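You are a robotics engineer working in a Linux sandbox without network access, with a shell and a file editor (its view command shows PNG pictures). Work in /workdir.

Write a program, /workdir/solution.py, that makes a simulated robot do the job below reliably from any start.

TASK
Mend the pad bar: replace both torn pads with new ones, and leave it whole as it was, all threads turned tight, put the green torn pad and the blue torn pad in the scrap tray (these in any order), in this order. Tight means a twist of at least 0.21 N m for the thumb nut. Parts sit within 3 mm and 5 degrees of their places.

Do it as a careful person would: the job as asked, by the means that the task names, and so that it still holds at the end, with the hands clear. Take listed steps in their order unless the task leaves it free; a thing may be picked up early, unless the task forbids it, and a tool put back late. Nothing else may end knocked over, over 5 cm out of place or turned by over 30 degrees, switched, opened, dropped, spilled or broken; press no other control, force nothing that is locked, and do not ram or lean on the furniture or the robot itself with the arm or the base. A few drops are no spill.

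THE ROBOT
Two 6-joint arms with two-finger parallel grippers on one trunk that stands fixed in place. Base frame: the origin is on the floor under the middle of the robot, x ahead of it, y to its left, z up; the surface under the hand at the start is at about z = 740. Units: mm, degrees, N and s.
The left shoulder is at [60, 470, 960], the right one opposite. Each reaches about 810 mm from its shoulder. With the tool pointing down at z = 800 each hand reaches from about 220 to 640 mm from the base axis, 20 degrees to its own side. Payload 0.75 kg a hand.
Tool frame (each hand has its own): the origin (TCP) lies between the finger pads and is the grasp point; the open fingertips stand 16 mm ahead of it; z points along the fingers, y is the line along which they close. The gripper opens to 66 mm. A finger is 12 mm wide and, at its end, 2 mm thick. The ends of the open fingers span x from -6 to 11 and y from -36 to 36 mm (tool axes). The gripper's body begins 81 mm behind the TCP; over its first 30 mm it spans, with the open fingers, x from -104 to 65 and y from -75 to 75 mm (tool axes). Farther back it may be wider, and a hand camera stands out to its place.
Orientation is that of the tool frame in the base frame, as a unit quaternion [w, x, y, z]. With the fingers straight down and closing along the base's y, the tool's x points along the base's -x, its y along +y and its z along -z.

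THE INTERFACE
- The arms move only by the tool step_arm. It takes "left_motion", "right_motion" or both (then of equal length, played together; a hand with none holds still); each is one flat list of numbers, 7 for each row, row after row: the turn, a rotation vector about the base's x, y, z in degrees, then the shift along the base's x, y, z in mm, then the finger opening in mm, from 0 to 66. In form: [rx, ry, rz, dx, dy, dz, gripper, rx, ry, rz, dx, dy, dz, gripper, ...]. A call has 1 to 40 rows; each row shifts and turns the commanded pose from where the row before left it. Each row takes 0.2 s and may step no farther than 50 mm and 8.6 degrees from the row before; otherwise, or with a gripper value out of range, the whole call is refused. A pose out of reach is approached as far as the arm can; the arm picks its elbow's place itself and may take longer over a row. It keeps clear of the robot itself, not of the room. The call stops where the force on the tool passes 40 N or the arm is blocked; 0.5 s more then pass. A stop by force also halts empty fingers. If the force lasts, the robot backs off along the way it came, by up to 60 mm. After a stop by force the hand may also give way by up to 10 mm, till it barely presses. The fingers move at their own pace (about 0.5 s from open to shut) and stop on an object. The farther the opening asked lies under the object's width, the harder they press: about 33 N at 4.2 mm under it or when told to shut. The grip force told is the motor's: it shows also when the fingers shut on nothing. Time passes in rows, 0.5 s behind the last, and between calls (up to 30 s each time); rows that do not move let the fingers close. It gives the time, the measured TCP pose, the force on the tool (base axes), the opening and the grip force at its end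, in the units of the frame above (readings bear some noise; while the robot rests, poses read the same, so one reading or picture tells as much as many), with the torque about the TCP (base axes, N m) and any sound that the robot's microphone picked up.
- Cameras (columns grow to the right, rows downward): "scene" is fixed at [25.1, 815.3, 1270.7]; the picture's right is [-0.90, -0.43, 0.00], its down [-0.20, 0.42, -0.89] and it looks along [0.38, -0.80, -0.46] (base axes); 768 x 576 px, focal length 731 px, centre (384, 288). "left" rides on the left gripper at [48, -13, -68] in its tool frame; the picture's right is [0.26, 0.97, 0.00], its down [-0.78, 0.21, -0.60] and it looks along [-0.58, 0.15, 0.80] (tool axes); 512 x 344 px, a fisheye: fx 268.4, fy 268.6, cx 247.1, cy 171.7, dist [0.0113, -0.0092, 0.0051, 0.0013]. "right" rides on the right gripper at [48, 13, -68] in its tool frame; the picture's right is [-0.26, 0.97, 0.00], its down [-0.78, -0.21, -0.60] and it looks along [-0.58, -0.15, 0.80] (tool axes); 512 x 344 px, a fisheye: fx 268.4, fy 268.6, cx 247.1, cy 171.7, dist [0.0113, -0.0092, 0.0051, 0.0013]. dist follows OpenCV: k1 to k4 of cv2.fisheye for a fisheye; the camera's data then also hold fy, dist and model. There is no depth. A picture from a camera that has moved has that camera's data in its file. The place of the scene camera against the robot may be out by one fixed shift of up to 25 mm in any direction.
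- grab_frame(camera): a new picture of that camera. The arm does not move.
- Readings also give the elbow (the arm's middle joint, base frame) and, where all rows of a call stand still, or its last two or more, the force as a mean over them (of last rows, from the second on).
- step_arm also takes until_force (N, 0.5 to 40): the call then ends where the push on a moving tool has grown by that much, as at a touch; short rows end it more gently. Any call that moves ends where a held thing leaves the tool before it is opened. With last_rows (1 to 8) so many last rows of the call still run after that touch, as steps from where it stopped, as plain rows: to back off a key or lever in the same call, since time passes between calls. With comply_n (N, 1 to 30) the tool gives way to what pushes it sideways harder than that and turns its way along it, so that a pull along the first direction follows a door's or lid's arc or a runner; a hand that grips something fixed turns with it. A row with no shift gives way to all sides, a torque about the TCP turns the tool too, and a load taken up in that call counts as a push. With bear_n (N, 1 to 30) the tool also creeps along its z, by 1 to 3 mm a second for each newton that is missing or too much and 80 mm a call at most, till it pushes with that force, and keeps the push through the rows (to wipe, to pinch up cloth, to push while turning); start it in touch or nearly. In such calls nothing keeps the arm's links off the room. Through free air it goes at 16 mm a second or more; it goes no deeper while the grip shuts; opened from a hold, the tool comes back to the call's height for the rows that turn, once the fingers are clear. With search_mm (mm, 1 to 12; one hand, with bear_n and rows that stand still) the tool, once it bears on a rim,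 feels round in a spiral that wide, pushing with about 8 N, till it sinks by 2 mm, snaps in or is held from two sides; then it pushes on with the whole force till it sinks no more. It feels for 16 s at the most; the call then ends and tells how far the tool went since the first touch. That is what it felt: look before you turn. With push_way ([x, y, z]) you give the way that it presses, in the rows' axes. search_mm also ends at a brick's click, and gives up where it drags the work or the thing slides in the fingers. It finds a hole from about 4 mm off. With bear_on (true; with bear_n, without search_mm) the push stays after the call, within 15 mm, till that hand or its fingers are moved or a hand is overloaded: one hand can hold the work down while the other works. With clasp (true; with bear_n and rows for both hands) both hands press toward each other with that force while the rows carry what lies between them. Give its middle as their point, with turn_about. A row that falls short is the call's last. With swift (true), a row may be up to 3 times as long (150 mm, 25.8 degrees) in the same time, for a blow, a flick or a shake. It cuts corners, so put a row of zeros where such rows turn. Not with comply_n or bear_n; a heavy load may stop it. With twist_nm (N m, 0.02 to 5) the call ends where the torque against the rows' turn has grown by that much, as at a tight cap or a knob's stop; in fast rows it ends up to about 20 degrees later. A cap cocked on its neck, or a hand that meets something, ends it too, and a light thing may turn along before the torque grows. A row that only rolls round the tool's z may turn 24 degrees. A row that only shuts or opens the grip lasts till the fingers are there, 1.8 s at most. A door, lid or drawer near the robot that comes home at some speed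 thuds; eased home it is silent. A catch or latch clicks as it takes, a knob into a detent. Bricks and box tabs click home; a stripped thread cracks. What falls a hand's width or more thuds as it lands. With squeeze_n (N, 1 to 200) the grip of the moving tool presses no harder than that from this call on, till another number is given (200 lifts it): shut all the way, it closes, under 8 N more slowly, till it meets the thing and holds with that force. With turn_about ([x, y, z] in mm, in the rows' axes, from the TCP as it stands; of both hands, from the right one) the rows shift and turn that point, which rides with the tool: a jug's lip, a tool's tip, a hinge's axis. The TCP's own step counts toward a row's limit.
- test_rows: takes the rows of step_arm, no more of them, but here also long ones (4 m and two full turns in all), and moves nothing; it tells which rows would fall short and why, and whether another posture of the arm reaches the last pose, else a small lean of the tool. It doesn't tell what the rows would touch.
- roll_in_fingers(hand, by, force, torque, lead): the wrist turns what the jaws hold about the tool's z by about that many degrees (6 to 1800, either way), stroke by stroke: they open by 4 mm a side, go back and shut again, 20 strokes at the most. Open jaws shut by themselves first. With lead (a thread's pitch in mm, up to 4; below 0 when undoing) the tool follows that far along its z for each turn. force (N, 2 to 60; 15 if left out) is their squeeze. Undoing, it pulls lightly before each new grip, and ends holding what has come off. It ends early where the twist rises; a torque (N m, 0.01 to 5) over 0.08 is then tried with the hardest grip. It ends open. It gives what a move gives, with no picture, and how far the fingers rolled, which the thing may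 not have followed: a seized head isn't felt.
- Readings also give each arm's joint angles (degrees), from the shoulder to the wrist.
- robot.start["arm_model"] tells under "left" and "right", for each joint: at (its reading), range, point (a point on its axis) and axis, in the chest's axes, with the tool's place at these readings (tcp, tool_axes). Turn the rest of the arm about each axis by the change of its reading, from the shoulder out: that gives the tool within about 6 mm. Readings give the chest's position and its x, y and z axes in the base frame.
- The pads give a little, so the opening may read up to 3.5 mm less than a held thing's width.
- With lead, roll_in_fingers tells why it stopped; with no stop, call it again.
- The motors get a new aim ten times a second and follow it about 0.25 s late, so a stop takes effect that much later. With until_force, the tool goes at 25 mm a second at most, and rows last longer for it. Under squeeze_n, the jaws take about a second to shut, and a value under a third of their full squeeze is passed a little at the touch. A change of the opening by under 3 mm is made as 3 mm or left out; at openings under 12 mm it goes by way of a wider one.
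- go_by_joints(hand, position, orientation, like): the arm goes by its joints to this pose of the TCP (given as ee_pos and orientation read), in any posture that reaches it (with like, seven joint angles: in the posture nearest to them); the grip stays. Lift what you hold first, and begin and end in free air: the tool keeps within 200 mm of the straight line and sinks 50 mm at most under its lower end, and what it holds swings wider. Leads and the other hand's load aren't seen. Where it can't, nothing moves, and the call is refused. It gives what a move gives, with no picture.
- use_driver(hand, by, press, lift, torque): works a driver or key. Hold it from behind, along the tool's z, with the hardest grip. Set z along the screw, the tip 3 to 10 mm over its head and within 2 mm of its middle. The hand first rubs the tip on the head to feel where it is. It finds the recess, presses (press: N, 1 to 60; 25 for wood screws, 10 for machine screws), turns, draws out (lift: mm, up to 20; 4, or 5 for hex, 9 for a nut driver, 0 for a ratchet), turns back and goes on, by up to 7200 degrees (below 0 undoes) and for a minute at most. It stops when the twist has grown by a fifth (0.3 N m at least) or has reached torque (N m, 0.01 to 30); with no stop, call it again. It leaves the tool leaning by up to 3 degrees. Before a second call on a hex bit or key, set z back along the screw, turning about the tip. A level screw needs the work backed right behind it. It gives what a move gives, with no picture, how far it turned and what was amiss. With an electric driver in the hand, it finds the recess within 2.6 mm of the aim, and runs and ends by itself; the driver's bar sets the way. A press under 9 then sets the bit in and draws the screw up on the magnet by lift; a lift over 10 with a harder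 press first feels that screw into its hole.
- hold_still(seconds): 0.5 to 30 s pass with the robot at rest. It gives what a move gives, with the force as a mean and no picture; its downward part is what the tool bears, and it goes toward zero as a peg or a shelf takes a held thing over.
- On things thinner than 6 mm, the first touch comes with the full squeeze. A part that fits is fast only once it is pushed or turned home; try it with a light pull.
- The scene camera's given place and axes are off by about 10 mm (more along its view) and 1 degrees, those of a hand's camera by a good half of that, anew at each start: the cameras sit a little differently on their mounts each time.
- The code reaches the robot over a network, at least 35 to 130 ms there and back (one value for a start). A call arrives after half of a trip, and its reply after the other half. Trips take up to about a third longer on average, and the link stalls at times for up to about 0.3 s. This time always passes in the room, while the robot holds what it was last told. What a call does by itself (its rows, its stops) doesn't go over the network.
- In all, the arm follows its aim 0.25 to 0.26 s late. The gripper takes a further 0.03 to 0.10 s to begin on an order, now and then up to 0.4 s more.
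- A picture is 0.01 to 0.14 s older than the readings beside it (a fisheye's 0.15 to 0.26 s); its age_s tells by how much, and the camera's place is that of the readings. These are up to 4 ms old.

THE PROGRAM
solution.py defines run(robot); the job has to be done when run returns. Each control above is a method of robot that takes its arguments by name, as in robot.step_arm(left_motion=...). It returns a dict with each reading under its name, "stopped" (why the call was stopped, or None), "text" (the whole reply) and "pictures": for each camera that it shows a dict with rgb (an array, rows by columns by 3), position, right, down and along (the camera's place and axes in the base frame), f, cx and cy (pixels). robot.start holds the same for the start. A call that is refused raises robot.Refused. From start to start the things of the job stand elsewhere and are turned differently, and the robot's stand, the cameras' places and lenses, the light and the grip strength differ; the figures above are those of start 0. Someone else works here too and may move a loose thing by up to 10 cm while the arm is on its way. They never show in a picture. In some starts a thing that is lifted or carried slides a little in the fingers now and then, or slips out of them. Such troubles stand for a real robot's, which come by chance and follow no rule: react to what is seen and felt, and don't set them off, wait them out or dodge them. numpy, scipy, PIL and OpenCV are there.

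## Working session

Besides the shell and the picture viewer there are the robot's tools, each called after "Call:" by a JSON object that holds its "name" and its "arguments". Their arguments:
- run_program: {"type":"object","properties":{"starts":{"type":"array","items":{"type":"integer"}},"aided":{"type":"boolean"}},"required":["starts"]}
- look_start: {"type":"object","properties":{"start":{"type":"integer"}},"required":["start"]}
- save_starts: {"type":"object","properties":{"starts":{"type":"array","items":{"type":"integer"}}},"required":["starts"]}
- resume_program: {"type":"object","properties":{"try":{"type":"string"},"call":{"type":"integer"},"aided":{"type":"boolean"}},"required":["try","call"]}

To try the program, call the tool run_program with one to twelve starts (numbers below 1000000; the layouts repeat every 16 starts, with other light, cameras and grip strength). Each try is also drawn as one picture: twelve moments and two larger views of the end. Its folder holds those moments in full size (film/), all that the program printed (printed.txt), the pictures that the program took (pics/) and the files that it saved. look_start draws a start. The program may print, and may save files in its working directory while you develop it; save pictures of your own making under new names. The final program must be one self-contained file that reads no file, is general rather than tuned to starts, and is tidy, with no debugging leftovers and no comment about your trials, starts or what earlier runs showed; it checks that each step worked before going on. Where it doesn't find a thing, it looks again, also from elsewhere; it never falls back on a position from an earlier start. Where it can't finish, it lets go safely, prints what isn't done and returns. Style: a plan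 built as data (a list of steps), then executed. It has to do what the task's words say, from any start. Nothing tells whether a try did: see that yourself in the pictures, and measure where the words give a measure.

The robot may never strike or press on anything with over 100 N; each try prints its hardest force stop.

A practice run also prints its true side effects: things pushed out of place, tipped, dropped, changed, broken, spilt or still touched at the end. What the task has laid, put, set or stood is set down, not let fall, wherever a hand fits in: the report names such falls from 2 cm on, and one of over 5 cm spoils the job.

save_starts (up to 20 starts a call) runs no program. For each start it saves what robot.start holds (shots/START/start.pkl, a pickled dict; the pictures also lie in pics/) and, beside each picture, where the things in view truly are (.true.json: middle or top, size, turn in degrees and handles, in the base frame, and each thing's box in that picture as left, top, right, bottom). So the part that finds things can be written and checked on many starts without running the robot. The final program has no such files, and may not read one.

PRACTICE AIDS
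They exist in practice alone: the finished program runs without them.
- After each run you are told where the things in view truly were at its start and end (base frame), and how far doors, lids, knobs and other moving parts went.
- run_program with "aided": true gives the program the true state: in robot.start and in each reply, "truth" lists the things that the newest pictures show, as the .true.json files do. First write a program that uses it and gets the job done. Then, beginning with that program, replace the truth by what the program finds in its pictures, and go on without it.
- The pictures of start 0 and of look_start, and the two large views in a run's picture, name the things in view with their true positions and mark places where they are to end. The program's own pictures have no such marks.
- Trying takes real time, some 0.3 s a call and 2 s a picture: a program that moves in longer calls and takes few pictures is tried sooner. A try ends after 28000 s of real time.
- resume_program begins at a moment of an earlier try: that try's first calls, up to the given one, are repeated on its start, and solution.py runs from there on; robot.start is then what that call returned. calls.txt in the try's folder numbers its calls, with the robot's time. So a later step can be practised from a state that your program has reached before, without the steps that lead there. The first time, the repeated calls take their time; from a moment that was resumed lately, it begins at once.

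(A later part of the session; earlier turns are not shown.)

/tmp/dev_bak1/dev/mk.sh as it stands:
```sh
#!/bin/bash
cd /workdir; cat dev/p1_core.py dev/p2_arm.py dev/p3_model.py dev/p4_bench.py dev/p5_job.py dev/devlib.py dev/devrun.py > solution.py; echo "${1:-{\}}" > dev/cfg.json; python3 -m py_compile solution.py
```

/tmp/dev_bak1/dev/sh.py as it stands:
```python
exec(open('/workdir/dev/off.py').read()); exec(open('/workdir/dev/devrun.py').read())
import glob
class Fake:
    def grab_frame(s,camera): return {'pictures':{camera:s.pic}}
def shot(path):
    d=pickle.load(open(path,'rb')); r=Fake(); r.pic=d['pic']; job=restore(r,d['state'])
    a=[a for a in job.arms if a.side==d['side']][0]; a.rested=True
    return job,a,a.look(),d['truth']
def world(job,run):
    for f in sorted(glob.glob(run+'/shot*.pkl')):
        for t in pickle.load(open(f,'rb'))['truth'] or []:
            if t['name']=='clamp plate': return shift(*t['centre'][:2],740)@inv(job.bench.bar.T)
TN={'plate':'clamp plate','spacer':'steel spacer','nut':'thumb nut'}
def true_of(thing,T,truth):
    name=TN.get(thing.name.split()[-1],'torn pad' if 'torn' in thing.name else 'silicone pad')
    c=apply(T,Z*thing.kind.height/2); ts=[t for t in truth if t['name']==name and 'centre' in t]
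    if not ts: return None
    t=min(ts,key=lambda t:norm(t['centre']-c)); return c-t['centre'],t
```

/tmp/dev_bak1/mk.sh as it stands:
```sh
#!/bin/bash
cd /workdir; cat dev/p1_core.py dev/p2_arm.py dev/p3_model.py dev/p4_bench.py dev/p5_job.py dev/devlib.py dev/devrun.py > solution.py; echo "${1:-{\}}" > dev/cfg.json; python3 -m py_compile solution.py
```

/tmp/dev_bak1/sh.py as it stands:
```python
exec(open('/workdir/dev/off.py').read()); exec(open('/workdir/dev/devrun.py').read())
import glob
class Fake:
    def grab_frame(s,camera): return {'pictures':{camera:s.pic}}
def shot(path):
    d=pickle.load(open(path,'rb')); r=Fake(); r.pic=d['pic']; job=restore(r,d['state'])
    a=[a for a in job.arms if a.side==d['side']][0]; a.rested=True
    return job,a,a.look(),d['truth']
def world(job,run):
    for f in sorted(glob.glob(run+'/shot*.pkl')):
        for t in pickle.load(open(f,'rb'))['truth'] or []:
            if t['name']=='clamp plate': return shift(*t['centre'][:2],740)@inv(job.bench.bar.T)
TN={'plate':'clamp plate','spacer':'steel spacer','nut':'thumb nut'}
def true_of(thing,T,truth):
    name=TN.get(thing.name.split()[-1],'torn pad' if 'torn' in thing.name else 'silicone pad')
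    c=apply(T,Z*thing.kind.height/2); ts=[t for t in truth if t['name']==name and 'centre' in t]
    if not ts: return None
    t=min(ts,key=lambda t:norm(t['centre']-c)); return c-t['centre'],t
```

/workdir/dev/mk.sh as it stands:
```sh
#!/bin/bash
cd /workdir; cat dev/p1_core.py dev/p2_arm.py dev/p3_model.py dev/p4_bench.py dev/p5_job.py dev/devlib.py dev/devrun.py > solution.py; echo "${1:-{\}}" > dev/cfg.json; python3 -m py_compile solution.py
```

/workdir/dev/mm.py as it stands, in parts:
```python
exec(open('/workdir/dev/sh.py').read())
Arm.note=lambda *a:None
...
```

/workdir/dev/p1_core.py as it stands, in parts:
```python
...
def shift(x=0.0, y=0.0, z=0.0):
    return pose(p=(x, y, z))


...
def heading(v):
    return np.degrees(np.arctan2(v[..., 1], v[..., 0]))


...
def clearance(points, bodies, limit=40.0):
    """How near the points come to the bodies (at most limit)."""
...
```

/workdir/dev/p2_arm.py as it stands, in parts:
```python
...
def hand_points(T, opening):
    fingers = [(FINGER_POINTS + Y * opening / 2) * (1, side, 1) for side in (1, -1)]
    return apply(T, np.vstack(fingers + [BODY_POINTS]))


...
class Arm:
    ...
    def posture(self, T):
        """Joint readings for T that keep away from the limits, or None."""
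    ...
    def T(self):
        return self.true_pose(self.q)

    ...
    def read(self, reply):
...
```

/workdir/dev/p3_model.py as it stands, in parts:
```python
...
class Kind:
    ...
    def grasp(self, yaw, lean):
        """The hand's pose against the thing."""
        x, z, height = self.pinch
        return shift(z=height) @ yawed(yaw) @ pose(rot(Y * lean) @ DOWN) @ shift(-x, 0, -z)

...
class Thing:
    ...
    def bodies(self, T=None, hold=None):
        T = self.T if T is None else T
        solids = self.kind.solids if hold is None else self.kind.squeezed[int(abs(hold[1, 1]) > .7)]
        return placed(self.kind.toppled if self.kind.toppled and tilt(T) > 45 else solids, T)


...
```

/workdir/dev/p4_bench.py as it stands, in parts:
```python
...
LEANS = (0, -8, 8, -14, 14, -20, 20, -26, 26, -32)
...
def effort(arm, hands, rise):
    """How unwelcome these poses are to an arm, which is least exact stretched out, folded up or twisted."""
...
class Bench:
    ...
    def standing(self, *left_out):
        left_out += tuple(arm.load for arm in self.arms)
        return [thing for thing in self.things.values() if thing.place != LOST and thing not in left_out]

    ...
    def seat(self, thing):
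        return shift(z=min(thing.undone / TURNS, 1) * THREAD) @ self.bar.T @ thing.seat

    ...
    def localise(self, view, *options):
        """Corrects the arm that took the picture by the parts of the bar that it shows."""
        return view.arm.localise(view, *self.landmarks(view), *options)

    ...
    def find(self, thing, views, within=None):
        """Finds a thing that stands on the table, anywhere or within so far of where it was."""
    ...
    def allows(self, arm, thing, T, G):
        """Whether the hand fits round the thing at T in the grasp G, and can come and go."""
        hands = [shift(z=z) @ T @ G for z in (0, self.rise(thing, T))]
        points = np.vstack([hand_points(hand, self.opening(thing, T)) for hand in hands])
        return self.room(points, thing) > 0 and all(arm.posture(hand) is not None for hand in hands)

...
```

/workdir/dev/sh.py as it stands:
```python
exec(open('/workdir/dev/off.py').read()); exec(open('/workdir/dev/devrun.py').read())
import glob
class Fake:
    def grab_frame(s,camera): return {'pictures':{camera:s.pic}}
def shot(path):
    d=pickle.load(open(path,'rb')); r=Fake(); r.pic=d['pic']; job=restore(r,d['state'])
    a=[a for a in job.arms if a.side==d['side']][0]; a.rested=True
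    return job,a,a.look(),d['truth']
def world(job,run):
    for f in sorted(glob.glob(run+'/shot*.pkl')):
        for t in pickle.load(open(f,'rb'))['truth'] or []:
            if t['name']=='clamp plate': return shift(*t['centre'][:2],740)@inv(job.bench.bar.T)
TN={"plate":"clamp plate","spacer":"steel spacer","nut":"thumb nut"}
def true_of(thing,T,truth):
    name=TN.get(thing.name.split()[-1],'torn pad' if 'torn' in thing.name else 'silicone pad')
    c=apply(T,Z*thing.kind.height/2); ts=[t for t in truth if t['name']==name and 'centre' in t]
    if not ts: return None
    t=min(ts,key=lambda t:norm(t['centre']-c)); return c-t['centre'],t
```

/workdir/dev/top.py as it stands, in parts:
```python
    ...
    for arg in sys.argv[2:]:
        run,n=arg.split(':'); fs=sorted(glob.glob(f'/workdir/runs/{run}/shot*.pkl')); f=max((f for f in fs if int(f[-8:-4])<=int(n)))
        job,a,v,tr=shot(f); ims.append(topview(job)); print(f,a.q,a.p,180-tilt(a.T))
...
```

View /tmp/g.png

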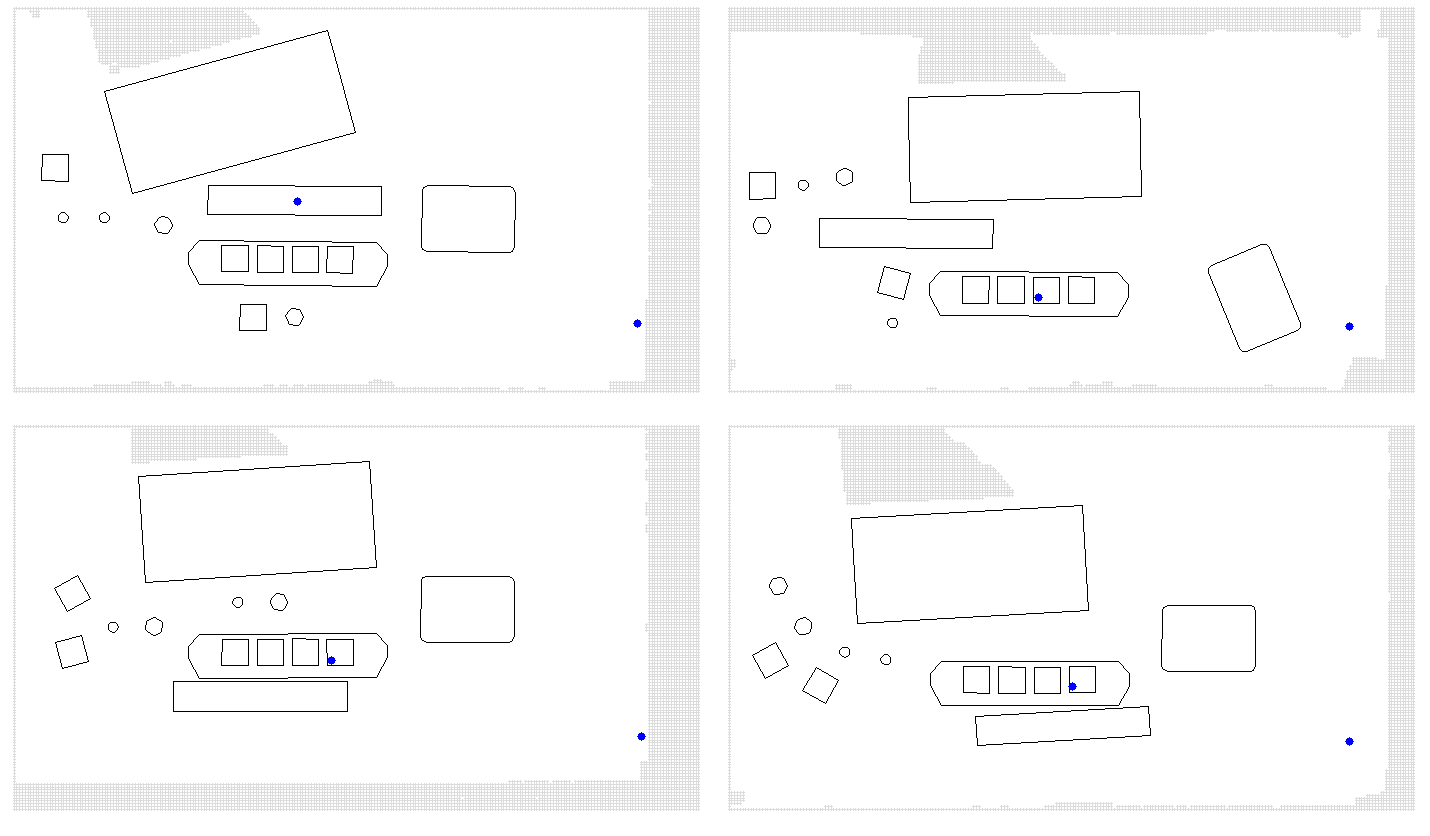

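```bash
cd /workdir; cat > /tmp/a.py <<'E'
exec(open('/workdir/dev/sh.py').read())
for arg in ['052_start124:353','052_start134:535']:
    run,n=arg.split(':'); fs=sorted(glob.glob(f'/workdir/runs/{run}/shot*.pkl')); f=max((f for f in fs if int(f[-8:-4])<=int(n)))
    job,a,v,tr=shot(f); b=job.bench; t=job.things['plate']; print(arg,t.T[:3,3],heading(t.T[:3,0]),t.place)
    b.localise(v); b.find(t,[v],25); print(t.T[:3,3],heading(t.T[:3,0]))
    for arm in job.arms:
      for yaw,lean in product(t.kind.grips,LEANS):
        G=t.kind.grasp(yaw,lean); e=effort(arm,(t.T@G)[None],10)[0]
        if np.isfinite(e):
            hands=[shift(z=z)@t.T@G for z in (0,10)]; pts=np.vstack([hand_points(h,66) for h in hands])
            rs={o.name:round(clearance(pts,o.bodies())-o.kind.berth,1) for o in b.standing(t)}; rs['table']=round(pts[:,2].min()-740,1)
            print(arm.side,yaw,lean,'%.1f'%e,{k:x for k,x in rs.items() if x<6},[arm.posture(h) is not None for h in hands], 'seat',effort(arm,(b.seat(t)@G)[None],54)[0].round(1),b.allows(arm,t,b.seat(t),G))
E
python3 /tmp/a.py; grep -n "plate" runs/052_start134/log.txt | grep -v "refit\|hold" | cut -c1-150 | head -40;  grep -n "plate" runs/052_start124/log.txt | grep -v "refit\|hold" | cut -c1-150 | head -20
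```

```text
052_start124:353 [496.52 184.68 740.  ] -0.3873257550883119 on the table
194: 346   634 ===== 5 remove plate
197: 349   645 seat plate [-0.13  0.13  0.26] 0.16
198: 353   653 take plate left [-0.9  -0.77  0.33 -0.09  0.22 -0.04]
214: 377   684       guess plate 0.00 728 0.93 [ 1.12  0.82 -1.04 -0.26  0.73 -0.29]
215: 377   684       guess plate 0.00 730 0.92 [ 0.36 -0.19  1.29 -0.26  0.7   0.05]
216: 377   684       guess plate 0.00 498 0.77 [ 0.11  0.62 -0.86 -0.36  0.62 -0.09]
217: 377   684       guess plate 0.00 551 0.67 [-1.37 -2.12  1.29 -0.29  0.72  0.3 ]
218: 377   684       guess plate 0.00 730 0.93 [-0.41 -0.18  1.34 -0.25  0.7  -0.01]
219: 377   684       guess plate 0.00 730 0.93 [-0.41 -0.18  1.34 -0.25  0.7  -0.01]
220: 377   684       guess plate 0.00 730 0.93 [-0.41 -0.18  1.34 -0.25  0.7  -0.01]
221: 377   684       guess plate 6.46 731 0.92 [ 0.28  0.06 -1.57  0.03  7.26  0.57]
222: 377   684       guess plate 6.46 731 0.92 [ 0.28  0.06 -1.57  0.03  7.26  0.57]
223: 377   684       guess plate 6.46 731 0.92 [ 0.28  0.06 -1.57  0.03  7.26  0.57]
224: 377   684       guess plate 6.46 731 0.92 [ 0.28  0.06 -1.57  0.03  7.26  0.57]
228: 386   706       guess plate 0.00 745 0.81 [-0.57 -0.92 -0.83 -0.34  1.05 -0.43]
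229: 386   706       guess plate 0.00 748 0.81 [-0.5   0.91  2.35 -0.33  1.04  0.34]
230: 386   706       guess plate 0.00 561 0.70 [ 1.67 -0.66 -0.43 -0.4   0.75  0.37]
231: 386   706       guess plate 0.00 627 0.70 [-0.73  1.25  2.43 -0.25  1.46 -0.26]
232: 386   706       guess plate 0.00 747 0.81 [ 0.81 -1.57  2.31 -0.33  1.03  0.58]
233: 386   706       guess plate 0.00 747 0.81 [ 0.81 -1.57  2.31 -0.33  1.03  0.58]
234: 386   706       guess plate 0.00 747 0.81 [ 0.81 -1.57  2.31 -0.33  1.03  0.58]
235: 386   706       guess plate 2.50 752 0.81 [ 0.28 -2.54  0.97 -0.09 -1.17  0.38]
236: 386   706       guess plate 2.50 752 0.81 [ 0.28 -2.54  0.97 -0.09 -1.17  0.38]
237: 386   706       guess plate 2.50 752 0.81 [ 0.28 -2.54  0.97 -0.09 -1.17  0.38]
238: 386   706       guess plate 2.50 752 0.81 [ 0.28 -2.54  0.97 -0.09 -1.17  0.38]
239: 386   706 FOUND plate on the table [436.14 373.51 739.16] 1.09
338: 529   932 ===== 10 fit plate
345: 535   938 TROUBLE no hand can move the plate
348: 545   956 right plate left [ 0.  -3.5 17. ] [ -0.  -0. -90.] 0.25 [-1.19  0.39  0.01 -0.17  0.21  0.26]
358: 555   971     vacant plate 0.00
359: 557   976 down plate [ 0.01 -0.62 -0.97 -0.07  0.18 -0.07] [-8.4  0.6  4.2]
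361: 562   980     find plate 0.62 349 0.94 [-0.69  0.45 -0.92  0.03  0.11 -0.24]
363: 565   983     find plate 0.61 354 0.95 [ 2.23  1.25 -0.99  0.09 -0.02 -0.27]
364: 568   988 take plate left [ 0.07  0.23  0.16  0.06  0.2  -0.31]
374: 580  1002 insert plate [-0.39 -0.49 47.7 ] [-0.32  0.75 35.77] [-0.57  1.57 36.12 -0.04 -0.22 -0.04]
378: 583  1006 insert plate [-0.39 -0.49 47.7 ] [0.14 0.34 0.98] [-0.34  0.86  0.14  0.07 -0.1  -0.15]
381: 588  1010 seat plate [-0.02  0.76  0.26] 0.47
108: 232   418 ===== 5 remove plate
111: 235   428 seat plate [-0.05  0.09  0.18] 0.31
112: 238   433 take plate left [-0.48 -0.31  0.34 -0.07  0.07  0.06]
127: 251   448     vacant plate 0.00
128: 253   453 down plate [ 2.03 -1.12  0.21 -0.37 -0.23  0.18] [-6.9  4.2  1.4]
130: 258   458     find plate 0.61 352 0.98 [ 2.52  0.68 -0.33  0.19  0.11 -0.47]
195: 350   607 ===== 10 fit plate
197: 353   611     find plate 0.59 339 0.98 [-4.18  2.78  0.25  0.19  0.24  2.44]
198: 353   611 TROUBLE no hand can move the plate
201: 363   629 right plate left [ 3.5  0.  17. ] [0. 0. 0.] 0.51 [ 0.61  0.05  0.4   0.19 -0.16 -0.13]
211: 373   648     vacant plate 0.00
212: 375   652 down plate [ 0.44 -0.96  0.78 -0.23 -0.07  0.12] [-6.3 11.9  2.1]
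214: 380   657     find plate 0.67 505 0.97 [ 1.4  -0.28  0.89 -0.2   0.26  0.45]
216: 383   662     find plate 0.61 358 0.99 [ 1.    0.32  1.18  0.14  0.11 -1.74]
217: 387   669 take plate left [ 0.08 -0.02  0.99 -0.17 -0.01 -0.03]
227: 399   683 insert plate [-0.13 -0.27 48.52] [ 0.26 -0.14 37.05] [-0.32 -0.1  37.1   0.6  -0.41  0.18]
231: 402   688 insert plate [-0.13 -0.27 48.52] [ 0.23 -0.4   0.14] [-0.38  0.71  0.17  0.3   0.43  0.22]
234: 407   693 seat plate [ 0.29 -0.1  -0.16] 0.58Traceback (most recent call last):
  File "/tmp/a.py", line 5, in <module>
    b.localise(v); b.find(t,[v],25); print(t.T[:3,3],heading(t.T[:3,0]))
    ~~~~~~~~~~^^^
  File "<string>", line 88, in localise
  File "<string>", line 226, in localise
AttributeError: 'Arm' object has no attribute 'note'
```

```bash
cd /workdir; sed -i '1a Arm.note=lambda s,*a:None' /tmp/a.py; python3 /tmp/a.py; cat dev/off.py
```

```text
052_start124:353 [496.52 184.68 740.  ] -0.3873257550883119 on the table
[467.34 180.47 740.  ] -1.7672780754270268
left 90 0 0.9 {'bar': np.float64(1.4), 'red pad': np.float64(-1.2), 'white pad': np.float64(-20.9), 'table': np.float64(1.0)} [True, True] seat 1.0 True
left 90 -8 1.0 {'bar': np.float64(0.1), 'red pad': np.float64(2.1), 'white pad': np.float64(-19.1), 'table': np.float64(0.3)} [True, True] seat 1.0 True
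left 90 8 0.9 {'bar': np.float64(-0.2), 'red pad': np.float64(-3.1), 'white pad': np.float64(-17.7), 'table': np.float64(0.4)} [True, True] seat 1.2 True
left 90 -14 1.2 {'bar': np.float64(-1.1), 'red pad': np.float64(5.7), 'white pad': np.float64(-23.1), 'table': np.float64(-0.2)} [True, True] seat 1.1 True
left 90 14 0.8 {'bar': np.float64(-0.4), 'red pad': np.float64(-4.7), 'white pad': np.float64(-12.9), 'table': np.float64(0.0)} [True, True] seat 1.8 True
left 90 -20 1.5 {'bar': np.float64(-1.1), 'white pad': np.float64(-20.9), 'table': np.float64(-0.6)} [True, True] seat 1.1 True
left 90 20 1.0 {'bar': np.float64(-0.4), 'red pad': np.float64(-5.9), 'white pad': np.float64(-8.1), 'table': np.float64(-0.3)} [True, True] seat 2.5 True
left 90 -26 1.9 {'bar': np.float64(-1.1), 'white pad': np.float64(-17.6), 'table': np.float64(-0.9)} [True, True] seat 1.1 True
left 90 26 1.1 {'bar': np.float64(-1.5), 'red pad': np.float64(-7.2), 'white pad': np.float64(-3.4), 'table': np.float64(-0.6)} [True, True] seat 2.7 True
left 90 -32 2.5 {'bar': np.float64(-1.9), 'white pad': np.float64(-14.4), 'new blue pad': np.float64(2.3), 'table': np.float64(-1.2)} [True, True] seat 1.1 False
left 270 0 0.2 {'bar': np.float64(1.4), 'red pad': np.float64(2.2), 'white pad': np.float64(-3.2), 'table': np.float64(1.0)} [True, True] seat 0.2 True
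left 270 -8 0.2 {'bar': np.float64(0.1), 'red pad': np.float64(-4.2), 'white pad': np.float64(-3.1), 'table': np.float64(0.3)} [True, True] seat 0.3 True
left 270 8 0.3 {'bar': np.float64(-0.2), 'white pad': np.float64(-6.5), 'table': np.float64(0.4)} [True, True] seat 0.1 True
left 270 -14 0.2 {'bar': np.float64(-0.5), 'red pad': np.float64(-8.9), 'white pad': np.float64(-2.7), 'table': np.float64(-0.2)} [True, True] seat 1.0 True
left 270 14 0.5 {'bar': np.float64(-1.1), 'white pad': np.float64(-11.0), 'table': np.float64(0.0)} [True, True] seat 0.1 True
left 270 -20 0.4 {'bar': np.float64(-0.5), 'red pad': np.float64(-13.3), 'white pad': np.float64(-2.7), 'table': np.float64(-0.6)} [True, True] seat 1.7 True
left 270 20 0.8 {'bar': np.float64(-1.2), 'white pad': np.float64(-15.6), 'table': np.float64(-0.3)} [True, True] seat 0.1 True
left 270 -26 0.6 {'bar': np.float64(-0.4), 'red pad': np.float64(-15.3), 'white pad': np.float64(-2.6), 'table': np.float64(-0.9)} [True, True] seat 2.0 True
left 270 26 1.2 {'bar': np.float64(-1.5), 'white pad': np.float64(-20.3), 'new blue pad': np.float64(-1.8), 'table': np.float64(-0.6)} [True, True] seat 0.1 True
left 270 -32 0.5 {'bar': np.float64(-1.9), 'new green pad': np.float64(2.5), 'red pad': np.float64(-18.8), 'white pad': np.float64(-1.4), 'table': np.float64(-1.2)} [True, True] seat 1.7 False
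052_start134:535 [436.14 373.51 740.  ] -0.34146503891748337 on the table
[437.   375.52 740.  ] 0.03886527755087953
left 90 0 1.2 {'leaflet': np.float64(-9.5), 'table': np.float64(1.0)} [True, True] seat 1.1 True
left 90 -8 0.8 {'leaflet': np.float64(-10.7), 'table': np.float64(0.3)} [True, True] seat 1.2 True
left 90 8 1.5 {'leaflet': np.float64(-8.2), 'table': np.float64(0.4)} [True, True] seat 1.7 True
left 90 -14 0.7 {'leaflet': np.float64(-12.0), 'table': np.float64(-0.2)} [True, True] seat 1.2 True
left 90 14 1.4 {'leaflet': np.float64(-7.8), 'torn green pad': np.float64(5.6), 'table': np.float64(0.0)} [True, True] seat 3.2 True
left 90 -20 0.8 {'leaflet': np.float64(-13.6), 'table': np.float64(-0.6)} [True, True] seat 1.2 True
left 90 20 1.0 {'leaflet': np.float64(-7.6), 'torn green pad': np.float64(2.5), 'table': np.float64(-0.3)} [True, True] seat 4.8 True
left 90 -26 0.8 {'leaflet': np.float64(-15.4), 'table': np.float64(-0.9)} [True, True] seat 1.3 True
left 90 26 0.6 {'leaflet': np.float64(-2.6), 'torn green pad': np.float64(-0.2), 'table': np.float64(-0.6)} [True, True] seat 5.8 True
left 90 -32 0.8 {'leaflet': np.float64(-17.4), 'table': np.float64(-1.2)} [True, True] seat 1.3 False
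left 270 0 0.9 {'leaflet': np.float64(1.7), 'torn green pad': np.float64(-0.1), 'table': np.float64(1.0)} [True, True] seat 0.1 True
left 270 -8 1.3 {'leaflet': np.float64(2.6), 'torn green pad': np.float64(-1.3), 'table': np.float64(0.3)} [True, True] seat 0.6 True
left 270 8 0.4 {'leaflet': np.float64(-4.6), 'torn green pad': np.float64(2.8), 'table': np.float64(0.4)} [True, True] seat 0.1 True
left 270 -14 1.3 {'leaflet': np.float64(2.4), 'torn green pad': np.float64(-1.9), 'table': np.float64(-0.2)} [True, True] seat 2.0 True
left 270 14 0.3 {'leaflet': np.float64(-9.4), 'torn green pad': np.float64(5.6), 'table': np.float64(0.0)} [True, True] seat 0.1 True
left 270 -20 1.0 {'leaflet': np.float64(2.2), 'torn green pad': np.float64(-3.3), 'table': np.float64(-0.6)} [True, True] seat 3.7 True
left 270 20 0.3 {'leaflet': np.float64(-9.7), 'table': np.float64(-0.3)} [True, True] seat 0.1 True
left 270 -26 0.6 {'leaflet': np.float64(2.1), 'torn green pad': np.float64(-4.0), 'table': np.float64(-0.9)} [True, True] seat 4.8 True
left 270 26 0.2 {'leaflet': np.float64(-10.2), 'table': np.float64(-0.6)} [True, True] seat 0.1 True
left 270 -32 0.5 {'leaflet': np.float64(1.9), 'torn green pad': np.float64(-4.2), 'table': np.float64(-1.2)} [True, True] seat 4.6 False
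import os,sys
for f in ("p1_core","p2_arm","p3_model","p4_bench","p5_job","devlib"): exec(open(f'/workdir/dev/{f}.py').read())
def ortho(view,F,xs,ys,z,k=8,grid=5):
    x=np.arange(xs[1],xs[0],-1/k); y=np.arange(ys[1],ys[0],-1/k)
    P=np.dstack([*np.meshgrid(x,y,indexing='ij'),np.full((len(x),len(y)),z)])
    u=view.pixel(apply(F,P)).astype(np.float32)
    im=cv2.remap(np.ascontiguousarray(view.rgb[...,::-1]),u,None,cv2.INTER_CUBIC)
    im=(255*(im/255.)**.6).astype(np.uint8)
    for gx in range(int(np.ceil(xs[0]/grid))*grid,int(xs[1])+1,grid):
        for gy in range(int(np.ceil(ys[0]/grid))*grid,int(ys[1])+1,grid):
            cv2.circle(im,(int((ys[1]-gy)*k),int((xs[1]-gx)*k)),2 if gx==0 or gy==0 else 1,(0,0,255),-1)
    return im
def fingers(T,w): return [b for s in (1,-1) for b in placed(FINGERS[s],T@shift(y=s*w/2))]
```

```bash
cd /workdir; dev/mk.sh '{"yaw":1,"slip":{"spacer":[1,90]}}'
```

```text
(no output)
```

Call:
{"name": "run_program", "arguments": {"starts": [32,34,36,37,38,39,41,44], "aided": true}}

```text
start 32: the program ran to its end; ended at 1647 s after 1142 calls; force stops 0; side effects: none; picture: runs/053_start32/film.png
truly, at the start (base frame, mm): silicone pad middle [280.0, 40.0, 763.0], turned 159.0 degrees; silicone pad middle [435.0, 232.0, 783.0], turned -90.0 degrees; silicone pad middle [435.0, 168.0, 783.0], turned -90.0 degrees; silicone pad middle [365.0, -190.0, 763.0], turned 163.0 degrees; clamp plate middle [435.0, 200.0, 776.0], turned -90.0 degrees; steel spacer middle [435.0, 342.0, 792.0], turned -90.0 degrees; steel spacer middle [435.0, 58.0, 792.0], turned -90.0 degrees; thumb nut middle [435.0, 342.0, 813.0], turned -90.0 degrees; thumb nut middle [435.0, 58.0, 813.0], turned -90.0 degrees; torn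 pad middle [435.0, 296.0, 783.0], turned -90.0 degrees; torn pad middle [435.0, 104.0, 783.0], turned -90.0 degrees; scrap tray top [510.0, -125.0, 744.0], turned -90.0 degrees; scrap tray middle [510.0, -125.0, 755.0], turned -90.0 degrees; pad bar leaflet middle [668.0, 259.0, 873.0], turned -86.0 degrees
truly, at the end (base frame, mm): silicone pad middle [435.0, 296.0, 783.0], turned 90.0 degrees; silicone pad middle [435.0, 232.0, 783.0], turned -90.0 degrees; silicone pad middle [435.0, 168.0, 783.0], turned -90.0 degrees; silicone pad middle [435.0, 104.0, 783.0], turned 90.0 degrees; clamp plate middle [435.0, 199.0, 776.0], turned -90.0 degrees; steel spacer middle [435.0, 342.0, 792.0], turned -156.0 degrees; steel spacer middle [435.0, 57.0, 792.0], turned -92.0 degrees; thumb nut middle [435.0, 342.0, 813.0], turned 3.0 degrees; thumb nut middle [435.0, 58.0, 813.0], turned -2.0 degrees; torn pad middle [489.0, -156.0, 767.0], turned -90.0 degrees; torn pad middle [510.0, -90.0, 767.0], turned -120.0 degrees; scrap tray top [510.0, -125.0, 744.0], turned -90.0 degrees; scrap tray middle [510.0, -125.0, 755.0], turned -90.0 degrees; pad bar leaflet middle [668.0, 259.0, 873.0], turned -86.0 degrees
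remove left spacer: the left arm stopped: the held thing left the tool
remove left spacer: the left spacer is nowhere to be seen
fit left spacer: the fingers did not close on the left spacer
steps 25 real 1382 s cpu 145 MB 370

start 34: the program ran to its end; ended at 1734 s after 1184 calls; force stops 0; side effects: none; picture: runs/053_start34/film.png
truly, at the start (base frame, mm): silicone pad middle [377.0, 39.0, 763.0], turned -57.0 degrees; silicone pad middle [485.0, 82.0, 783.0], turned -90.0 degrees; silicone pad middle [485.0, 18.0, 783.0], turned -90.0 degrees; silicone pad middle [315.0, -82.0, 763.0], turned -107.0 degrees; clamp plate middle [485.0, 50.0, 776.0], turned -90.0 degrees; steel spacer middle [485.0, 192.0, 792.0], turned -90.0 degrees; steel spacer middle [485.0, -92.0, 792.0], turned -90.0 degrees; thumb nut middle [485.0, 192.0, 813.0], turned -90.0 degrees; thumb nut middle [485.0, -92.0, 813.0], turned -90.0 degrees; torn pad middle [485.0, 146.0, 783.0], turned -90.0 degrees; torn pad middle [485.0, -46.0, 783.0], turned -90.0 degrees; scrap tray top [452.0, -359.0, 744.0], turned -96.0 degrees; scrap tray middle [452.0, -359.0, 755.0], turned -96.0 degrees; pad bar leaflet middle [678.0, 56.0, 873.0], turned -80.0 degrees
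truly, at the end (base frame, mm): silicone pad middle [485.0, 146.0, 783.0], turned -90.0 degrees; silicone pad middle [485.0, 82.0, 783.0], turned -90.0 degrees; silicone pad middle [485.0, 18.0, 783.0], turned -90.0 degrees; silicone pad middle [485.0, -46.0, 783.0], turned 0.0 degrees; clamp plate middle [486.0, 49.0, 776.0], turned -90.0 degrees; steel spacer middle [486.0, 191.0, 792.0], turned -122.0 degrees; steel spacer middle [484.0, -92.0, 792.0], turned 93.0 degrees; thumb nut middle [485.0, 192.0, 813.0], turned 61.0 degrees; thumb nut middle [485.0, -92.0, 813.0], turned 13.0 degrees; torn pad middle [468.0, -326.0, 767.0], turned -155.0 degrees; torn pad middle [462.0, -393.0, 767.0], turned -21.0 degrees; scrap tray top [454.0, -358.0, 744.0], turned -96.0 degrees; scrap tray middle [454.0, -358.0, 755.0], turned -96.0 degrees
remove left spacer: injected slip
remove plate: something stands where the plate was to go
fit plate: the left arm stopped: the held thing left the tool
steps 25 real 1428 s cpu 116 MB 306

start 36: the program ran to its end; ended at 1186 s after 624 calls; force stops 0; side effects: none; picture: runs/053_start36/film.png
truly, at the start (base frame, mm): silicone pad middle [329.0, -63.0, 763.0], turned 80.0 degrees; silicone pad middle [435.0, 82.0, 783.0], turned -90.0 degrees; silicone pad middle [435.0, 18.0, 783.0], turned -90.0 degrees; silicone pad middle [555.0, -112.0, 763.0], turned -47.0 degrees; clamp plate middle [435.0, 50.0, 776.0], turned -90.0 degrees; steel spacer middle [435.0, 192.0, 792.0], turned -90.0 degrees; steel spacer middle [435.0, -92.0, 792.0], turned -90.0 degrees; thumb nut middle [435.0, 192.0, 813.0], turned -90.0 degrees; thumb nut middle [435.0, -92.0, 813.0], turned -90.0 degrees; torn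 pad middle [435.0, 146.0, 783.0], turned -90.0 degrees; torn pad middle [435.0, -46.0, 783.0], turned -90.0 degrees; scrap tray top [418.0, -342.0, 744.0], turned 105.0 degrees; scrap tray middle [418.0, -342.0, 755.0], turned 105.0 degrees; pad bar leaflet middle [650.0, 185.0, 873.0], turned -73.0 degrees
truly, at the end (base frame, mm): silicone pad middle [435.0, 146.0, 783.0], turned 90.0 degrees; silicone pad middle [435.0, 82.0, 783.0], turned -90.0 degrees; silicone pad middle [435.0, 18.0, 783.0], turned -90.0 degrees; silicone pad middle [435.0, -46.0, 783.0], turned 0.0 degrees; clamp plate middle [436.0, 49.0, 776.0], turned -90.0 degrees; steel spacer middle [436.0, 191.0, 792.0], turned -92.0 degrees; steel spacer middle [466.0, -188.0, 752.0], turned -89.0 degrees; thumb nut middle [481.0, 457.0, 749.0], turned 113.0 degrees; thumb nut middle [392.0, -189.0, 749.0], turned 75.0 degrees; torn pad middle [422.0, 306.0, 763.0], turned -90.0 degrees; torn pad middle [542.0, -263.0, 763.0], turned -91.0 degrees; scrap tray top [418.0, -342.0, 744.0], turned 105.0 degrees; scrap tray middle [418.0, -342.0, 755.0], turned 105.0 degrees; pad bar leaflet middle [650.0, 185.0, 873.0], turned -73.0 degrees
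remove left spacer: injected slip
remove left spacer: the left spacer is not where it was
remove left spacer: no hand gets at the left spacer
remove left spacer: no hand gets at the left spacer
remove plate: the left arm stopped: the held thing left the tool
fit left spacer: no hand can move the left spacer
fit left spacer: the left spacer is not where it was
fit left spacer: no hand can move the left spacer
fit left spacer: the left spacer is not where it was
fit left spacer: the left spacer is nowhere to be seen
fit left spacer: no hand can move the left spacer
fit left spacer: the left spacer is not where it was
fit left spacer: no hand gets at the left spacer
FAILED 11 ('fit', 'left spacer') 624
steps 11 real 1005 s cpu 144 MB 297

start 37: the program ran to its end; ended at 1567 s after 1073 calls; force stops 0; side effects: none; picture: runs/053_start37/film.png
truly, at the start (base frame, mm): silicone pad middle [339.0, 185.0, 763.0], turned -72.0 degrees; silicone pad middle [435.0, 132.0, 783.0], turned -90.0 degrees; silicone pad middle [435.0, 68.0, 783.0], turned -90.0 degrees; silicone pad middle [310.0, -348.0, 763.0], turned -50.0 degrees; clamp plate middle [435.0, 100.0, 776.0], turned -90.0 degrees; steel spacer middle [435.0, 242.0, 792.0], turned -90.0 degrees; steel spacer middle [435.0, -42.0, 792.0], turned -90.0 degrees; thumb nut middle [435.0, 242.0, 813.0], turned -90.0 degrees; thumb nut middle [435.0, -42.0, 813.0], turned -90.0 degrees; torn pad middle [435.0, 196.0, 783.0], turned -90.0 degrees; torn pad middle [435.0, 4.0, 783.0], turned -90.0 degrees; scrap tray top [510.0, -225.0, 744.0], turned -90.0 degrees; pad bar leaflet middle [606.0, 173.0, 873.0], turned -92.0 degrees; scrap tray middle [510.0, -225.0, 755.0], turned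 -90.0 degrees
truly, at the end (base frame, mm): silicone pad middle [435.0, 196.0, 783.0], turned -90.0 degrees; silicone pad middle [435.0, 132.0, 783.0], turned -90.0 degrees; silicone pad middle [435.0, 68.0, 783.0], turned -90.0 degrees; silicone pad middle [435.0, 4.0, 783.0], turned -180.0 degrees; clamp plate middle [434.0, 101.0, 776.0], turned -90.0 degrees; steel spacer middle [435.0, 241.0, 792.0], turned -151.0 degrees; steel spacer middle [435.0, -42.0, 792.0], turned -50.0 degrees; thumb nut middle [435.0, 242.0, 813.0], turned -178.0 degrees; thumb nut middle [435.0, -42.0, 813.0], turned 119.0 degrees; torn pad middle [505.0, -257.0, 767.0], turned -150.0 degrees; torn pad middle [505.0, -179.0, 767.0], turned -15.0 degrees; scrap tray top [515.0, -225.0, 744.0], turned -91.0 degrees; scrap tray middle [515.0, -225.0, 755.0], turned -91.0 degrees; pad bar leaflet middle [606.0, 173.0, 873.0], turned -92.0 degrees
remove right spacer: injected slip
steps 25 real 1294 s cpu 113 MB 306

start 38: the program ran to its end; ended at 628 s after 334 calls; force stops 0; side effects: none; picture: runs/053_start38/film.png
truly, at the start (base frame, mm): silicone pad middle [230.0, -100.0, 763.0], turned 135.0 degrees; silicone pad middle [335.0, 182.0, 783.0], turned -90.0 degrees; silicone pad middle [335.0, 118.0, 783.0], turned -90.0 degrees; silicone pad middle [439.0, 152.0, 763.0], turned -63.0 degrees; clamp plate middle [335.0, 150.0, 776.0], turned -90.0 degrees; steel spacer middle [335.0, 292.0, 792.0], turned -90.0 degrees; steel spacer middle [335.0, 8.0, 792.0], turned -90.0 degrees; thumb nut middle [335.0, 292.0, 813.0], turned -90.0 degrees; thumb nut middle [335.0, 8.0, 813.0], turned -90.0 degrees; torn pad middle [335.0, 246.0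, 783.0], turned -90.0 degrees; torn pad middle [335.0, 54.0, 783.0], turned -90.0 degrees; scrap tray top [326.0, -260.0, 744.0], turned -157.0 degrees; scrap tray middle [326.0, -260.0, 755.0], turned -157.0 degrees; pad bar leaflet middle [597.0, 158.0, 873.0], turned -88.0 degrees
truly, at the end (base frame, mm): silicone pad middle [230.0, -100.0, 763.0], turned 135.0 degrees; silicone pad middle [335.0, 182.0, 783.0], turned -90.0 degrees; silicone pad middle [335.0, 118.0, 783.0], turned -90.0 degrees; silicone pad middle [439.0, 152.0, 763.0], turned -63.0 degrees; clamp plate middle [335.0, 150.0, 776.0], turned -90.0 degrees; steel spacer middle [526.0, 562.0, 752.0], turned -91.0 degrees; steel spacer middle [335.0, 8.0, 792.0], turned -89.0 degrees; thumb nut middle [541.0, 487.0, 749.0], turned 118.0 degrees; thumb nut middle [465.0, 622.0, 749.0], turned 90.0 degrees; torn pad middle [335.0, 246.0, 783.0], turned -90.0 degrees; torn pad middle [335.0, 54.0, 783.0], turned -90.0 degrees; scrap tray top [326.0, -260.0, 744.0], turned -157.0 degrees; scrap tray middle [326.0, -260.0, 755.0], turned -157.0 degrees; pad bar leaflet middle [597.0, 158.0, 873.0], turned -88.0 degrees
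remove right spacer: injected slip
remove right spacer: no hand gets at the right spacer
remove right spacer: no hand gets at the right spacer
remove right spacer: the left hand finds no room over [568. 238. 740.]
remove right spacer: the left hand finds no room over [568. 238. 740.]
remove right spacer: the left hand finds no room over [568. 238. 740.]
remove right spacer: the left hand finds no room over [568. 238. 740.]
remove right spacer: the left hand finds no room over [568. 238. 740.]
FAILED 4 ('remove', 'right spacer') 334
steps 4 real 536 s cpu 69 MB 379

start 39: the program ran to its end; ended at 1528 s after 907 calls; force stops 0; side effects: none; picture: runs/053_start39/film.png
truly, at the start (base frame, mm): silicone pad middle [329.0, -267.0, 763.0], turned 145.0 degrees; silicone pad middle [385.0, 182.0, 783.0], turned -90.0 degrees; silicone pad middle [385.0, 118.0, 783.0], turned -90.0 degrees; silicone pad middle [303.0, 79.0, 763.0], turned -158.0 degrees; clamp plate middle [385.0, 150.0, 776.0], turned -90.0 degrees; steel spacer middle [385.0, 292.0, 792.0], turned -90.0 degrees; steel spacer middle [385.0, 8.0, 792.0], turned -90.0 degrees; thumb nut middle [385.0, 292.0, 813.0], turned -90.0 degrees; thumb nut middle [385.0, 8.0, 813.0], turned -90.0 degrees; torn pad middle [385.0, 246.0, 783.0], turned -90.0 degrees; torn pad middle [385.0, 54.0, 783.0], turned -90.0 degrees; scrap tray top [460.0, -175.0, 744.0], turned -90.0 degrees; pad bar leaflet middle [595.0, 259.0, 873.0], turned -87.0 degrees; scrap tray middle [460.0, -175.0, 755.0], turned -90.0 degrees
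truly, at the end (base frame, mm): silicone pad middle [385.0, 246.0, 783.0], turned 90.0 degrees; silicone pad middle [385.0, 182.0, 783.0], turned -90.0 degrees; silicone pad middle [385.0, 118.0, 783.0], turned -90.0 degrees; silicone pad middle [385.0, 54.0, 783.0], turned 90.0 degrees; clamp plate middle [385.0, 149.0, 776.0], turned -90.0 degrees; steel spacer middle [385.0, 293.0, 792.0], turned -95.0 degrees; steel spacer middle [422.0, 489.0, 749.0], turned -159.0 degrees; torn pad middle [345.0, 561.0, 763.0], turned -105.0 degrees; scrap tray top [460.0, -175.0, 744.0], turned -90.0 degrees; pad bar leaflet middle [595.0, 259.0, 873.0], turned -87.0 degrees; scrap tray middle [460.0, -175.0, 755.0], turned -90.0 degrees
remove left spacer: injected slip
remove right spacer: the left arm stopped: the held thing left the tool
fit left spacer: the left arm stopped: the held thing left the tool
fit right spacer: the right spacer does not go in
fit right spacer: the right spacer does not go in
fit right spacer: the right spacer is not where it was
fit right spacer: no hand gets at the right spacer
fit right spacer: no hand gets at the right spacer
fit right spacer: no hand gets at the right spacer
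fit right spacer: the left hand finds no room over [579. 235. 740.]
fit right spacer: the left hand finds no room over [579. 235. 740.]
FAILED 12 ('fit', 'right spacer') 907
steps 12 real 1329 s cpu 162 MB 377

start 41: the program ran to its end; ended at 1531 s after 1067 calls; force stops 0; side effects: none; picture: runs/053_start41/film.png
truly, at the start (base frame, mm): silicone pad middle [284.0, -153.0, 763.0], turned -48.0 degrees; silicone pad middle [385.0, 82.0, 783.0], turned -90.0 degrees; silicone pad middle [385.0, 18.0, 783.0], turned -90.0 degrees; silicone pad middle [512.0, -85.0, 763.0], turned -109.0 degrees; clamp plate middle [385.0, 50.0, 776.0], turned -90.0 degrees; steel spacer middle [385.0, 192.0, 792.0], turned -90.0 degrees; steel spacer middle [385.0, -92.0, 792.0], turned -90.0 degrees; thumb nut middle [385.0, 192.0, 813.0], turned -90.0 degrees; thumb nut middle [385.0, -92.0, 813.0], turned -90.0 degrees; torn pad middle [385.0, 146.0, 783.0], turned -90.0 degrees; torn pad middle [385.0, -46.0, 783.0], turned -90.0 degrees; scrap tray top [460.0, -275.0, 744.0], turned -90.0 degrees; scrap tray middle [460.0, -275.0, 755.0], turned -90.0 degrees; pad bar leaflet middle [663.0, 50.0, 873.0], turned -91.0 degrees
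truly, at the end (base frame, mm): silicone pad middle [386.0, 145.0, 783.0], turned -90.0 degrees; silicone pad middle [385.0, 82.0, 783.0], turned -90.0 degrees; silicone pad middle [385.0, 18.0, 783.0], turned -90.0 degrees; silicone pad middle [386.0, -46.0, 783.0], turned -90.0 degrees; clamp plate middle [385.0, 49.0, 776.0], turned -90.0 degrees; steel spacer middle [385.0, 192.0, 792.0], turned -94.0 degrees; steel spacer middle [384.0, -92.0, 792.0], turned -174.0 degrees; thumb nut middle [385.0, 192.0, 813.0], turned -38.0 degrees; torn pad middle [450.0, -241.0, 767.0], turned -150.0 degrees; torn pad middle [473.0, -308.0, 767.0], turned -60.0 degrees; scrap tray middle [460.0, -275.0, 755.0], turned -90.0 degrees
remove right spacer: injected slip
steps 25 real 1317 s cpu 91 MB 306

start 44: the program ran to its end; ended at 1429 s after 1046 calls; force stops 0; side effects: none; picture: runs/053_start44/film.png
truly, at the start (base frame, mm): silicone pad middle [255.0, 72.0, 763.0], turned -86.0 degrees; silicone pad middle [385.0, 232.0, 783.0], turned -90.0 degrees; silicone pad middle [385.0, 168.0, 783.0], turned -90.0 degrees; silicone pad middle [354.0, -103.0, 763.0], turned -65.0 degrees; clamp plate middle [385.0, 200.0, 776.0], turned -90.0 degrees; steel spacer middle [385.0, 342.0, 792.0], turned -90.0 degrees; steel spacer middle [385.0, 58.0, 792.0], turned -90.0 degrees; thumb nut middle [385.0, 342.0, 813.0], turned -90.0 degrees; thumb nut middle [385.0, 58.0, 813.0], turned -90.0 degrees; torn pad middle [385.0, 296.0, 783.0], turned -90.0 degrees; torn pad middle [385.0, 104.0, 783.0], turned -90.0 degrees; scrap tray top [460.0, -125.0, 744.0], turned -90.0 degrees; scrap tray middle [460.0, -125.0, 755.0], turned -90.0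 degrees; pad bar leaflet middle [654.0, 307.0, 873.0], turned -74.0 degrees
truly, at the end (base frame, mm): silicone pad middle [385.0, 296.0, 783.0], turned 180.0 degrees; silicone pad middle [385.0, 232.0, 783.0], turned -90.0 degrees; silicone pad middle [385.0, 168.0, 783.0], turned -90.0 degrees; silicone pad middle [385.0, 104.0, 783.0], turned -90.0 degrees; clamp plate middle [384.0, 200.0, 776.0], turned -90.0 degrees; steel spacer middle [386.0, 342.0, 792.0], turned 178.0 degrees; steel spacer middle [384.0, 58.0, 792.0], turned 128.0 degrees; thumb nut middle [385.0, 342.0, 813.0], turned -179.0 degrees; thumb nut middle [385.0, 58.0, 813.0], turned -118.0 degrees; torn pad middle [451.0, -156.0, 767.0], turned -135.0 degrees; torn pad middle [450.0, -78.0, 767.0], turned -105.0 degrees; scrap tray top [461.0, -124.0, 744.0], turned -90.0 degrees; scrap tray middle [461.0, -124.0, 755.0], turned -90.0 degrees; pad bar leaflet middle [654.0, 307.0, 873.0], turned -74.0 degrees
remove left spacer: injected slip
steps 25 real 1296 s cpu 107 MB 306
```

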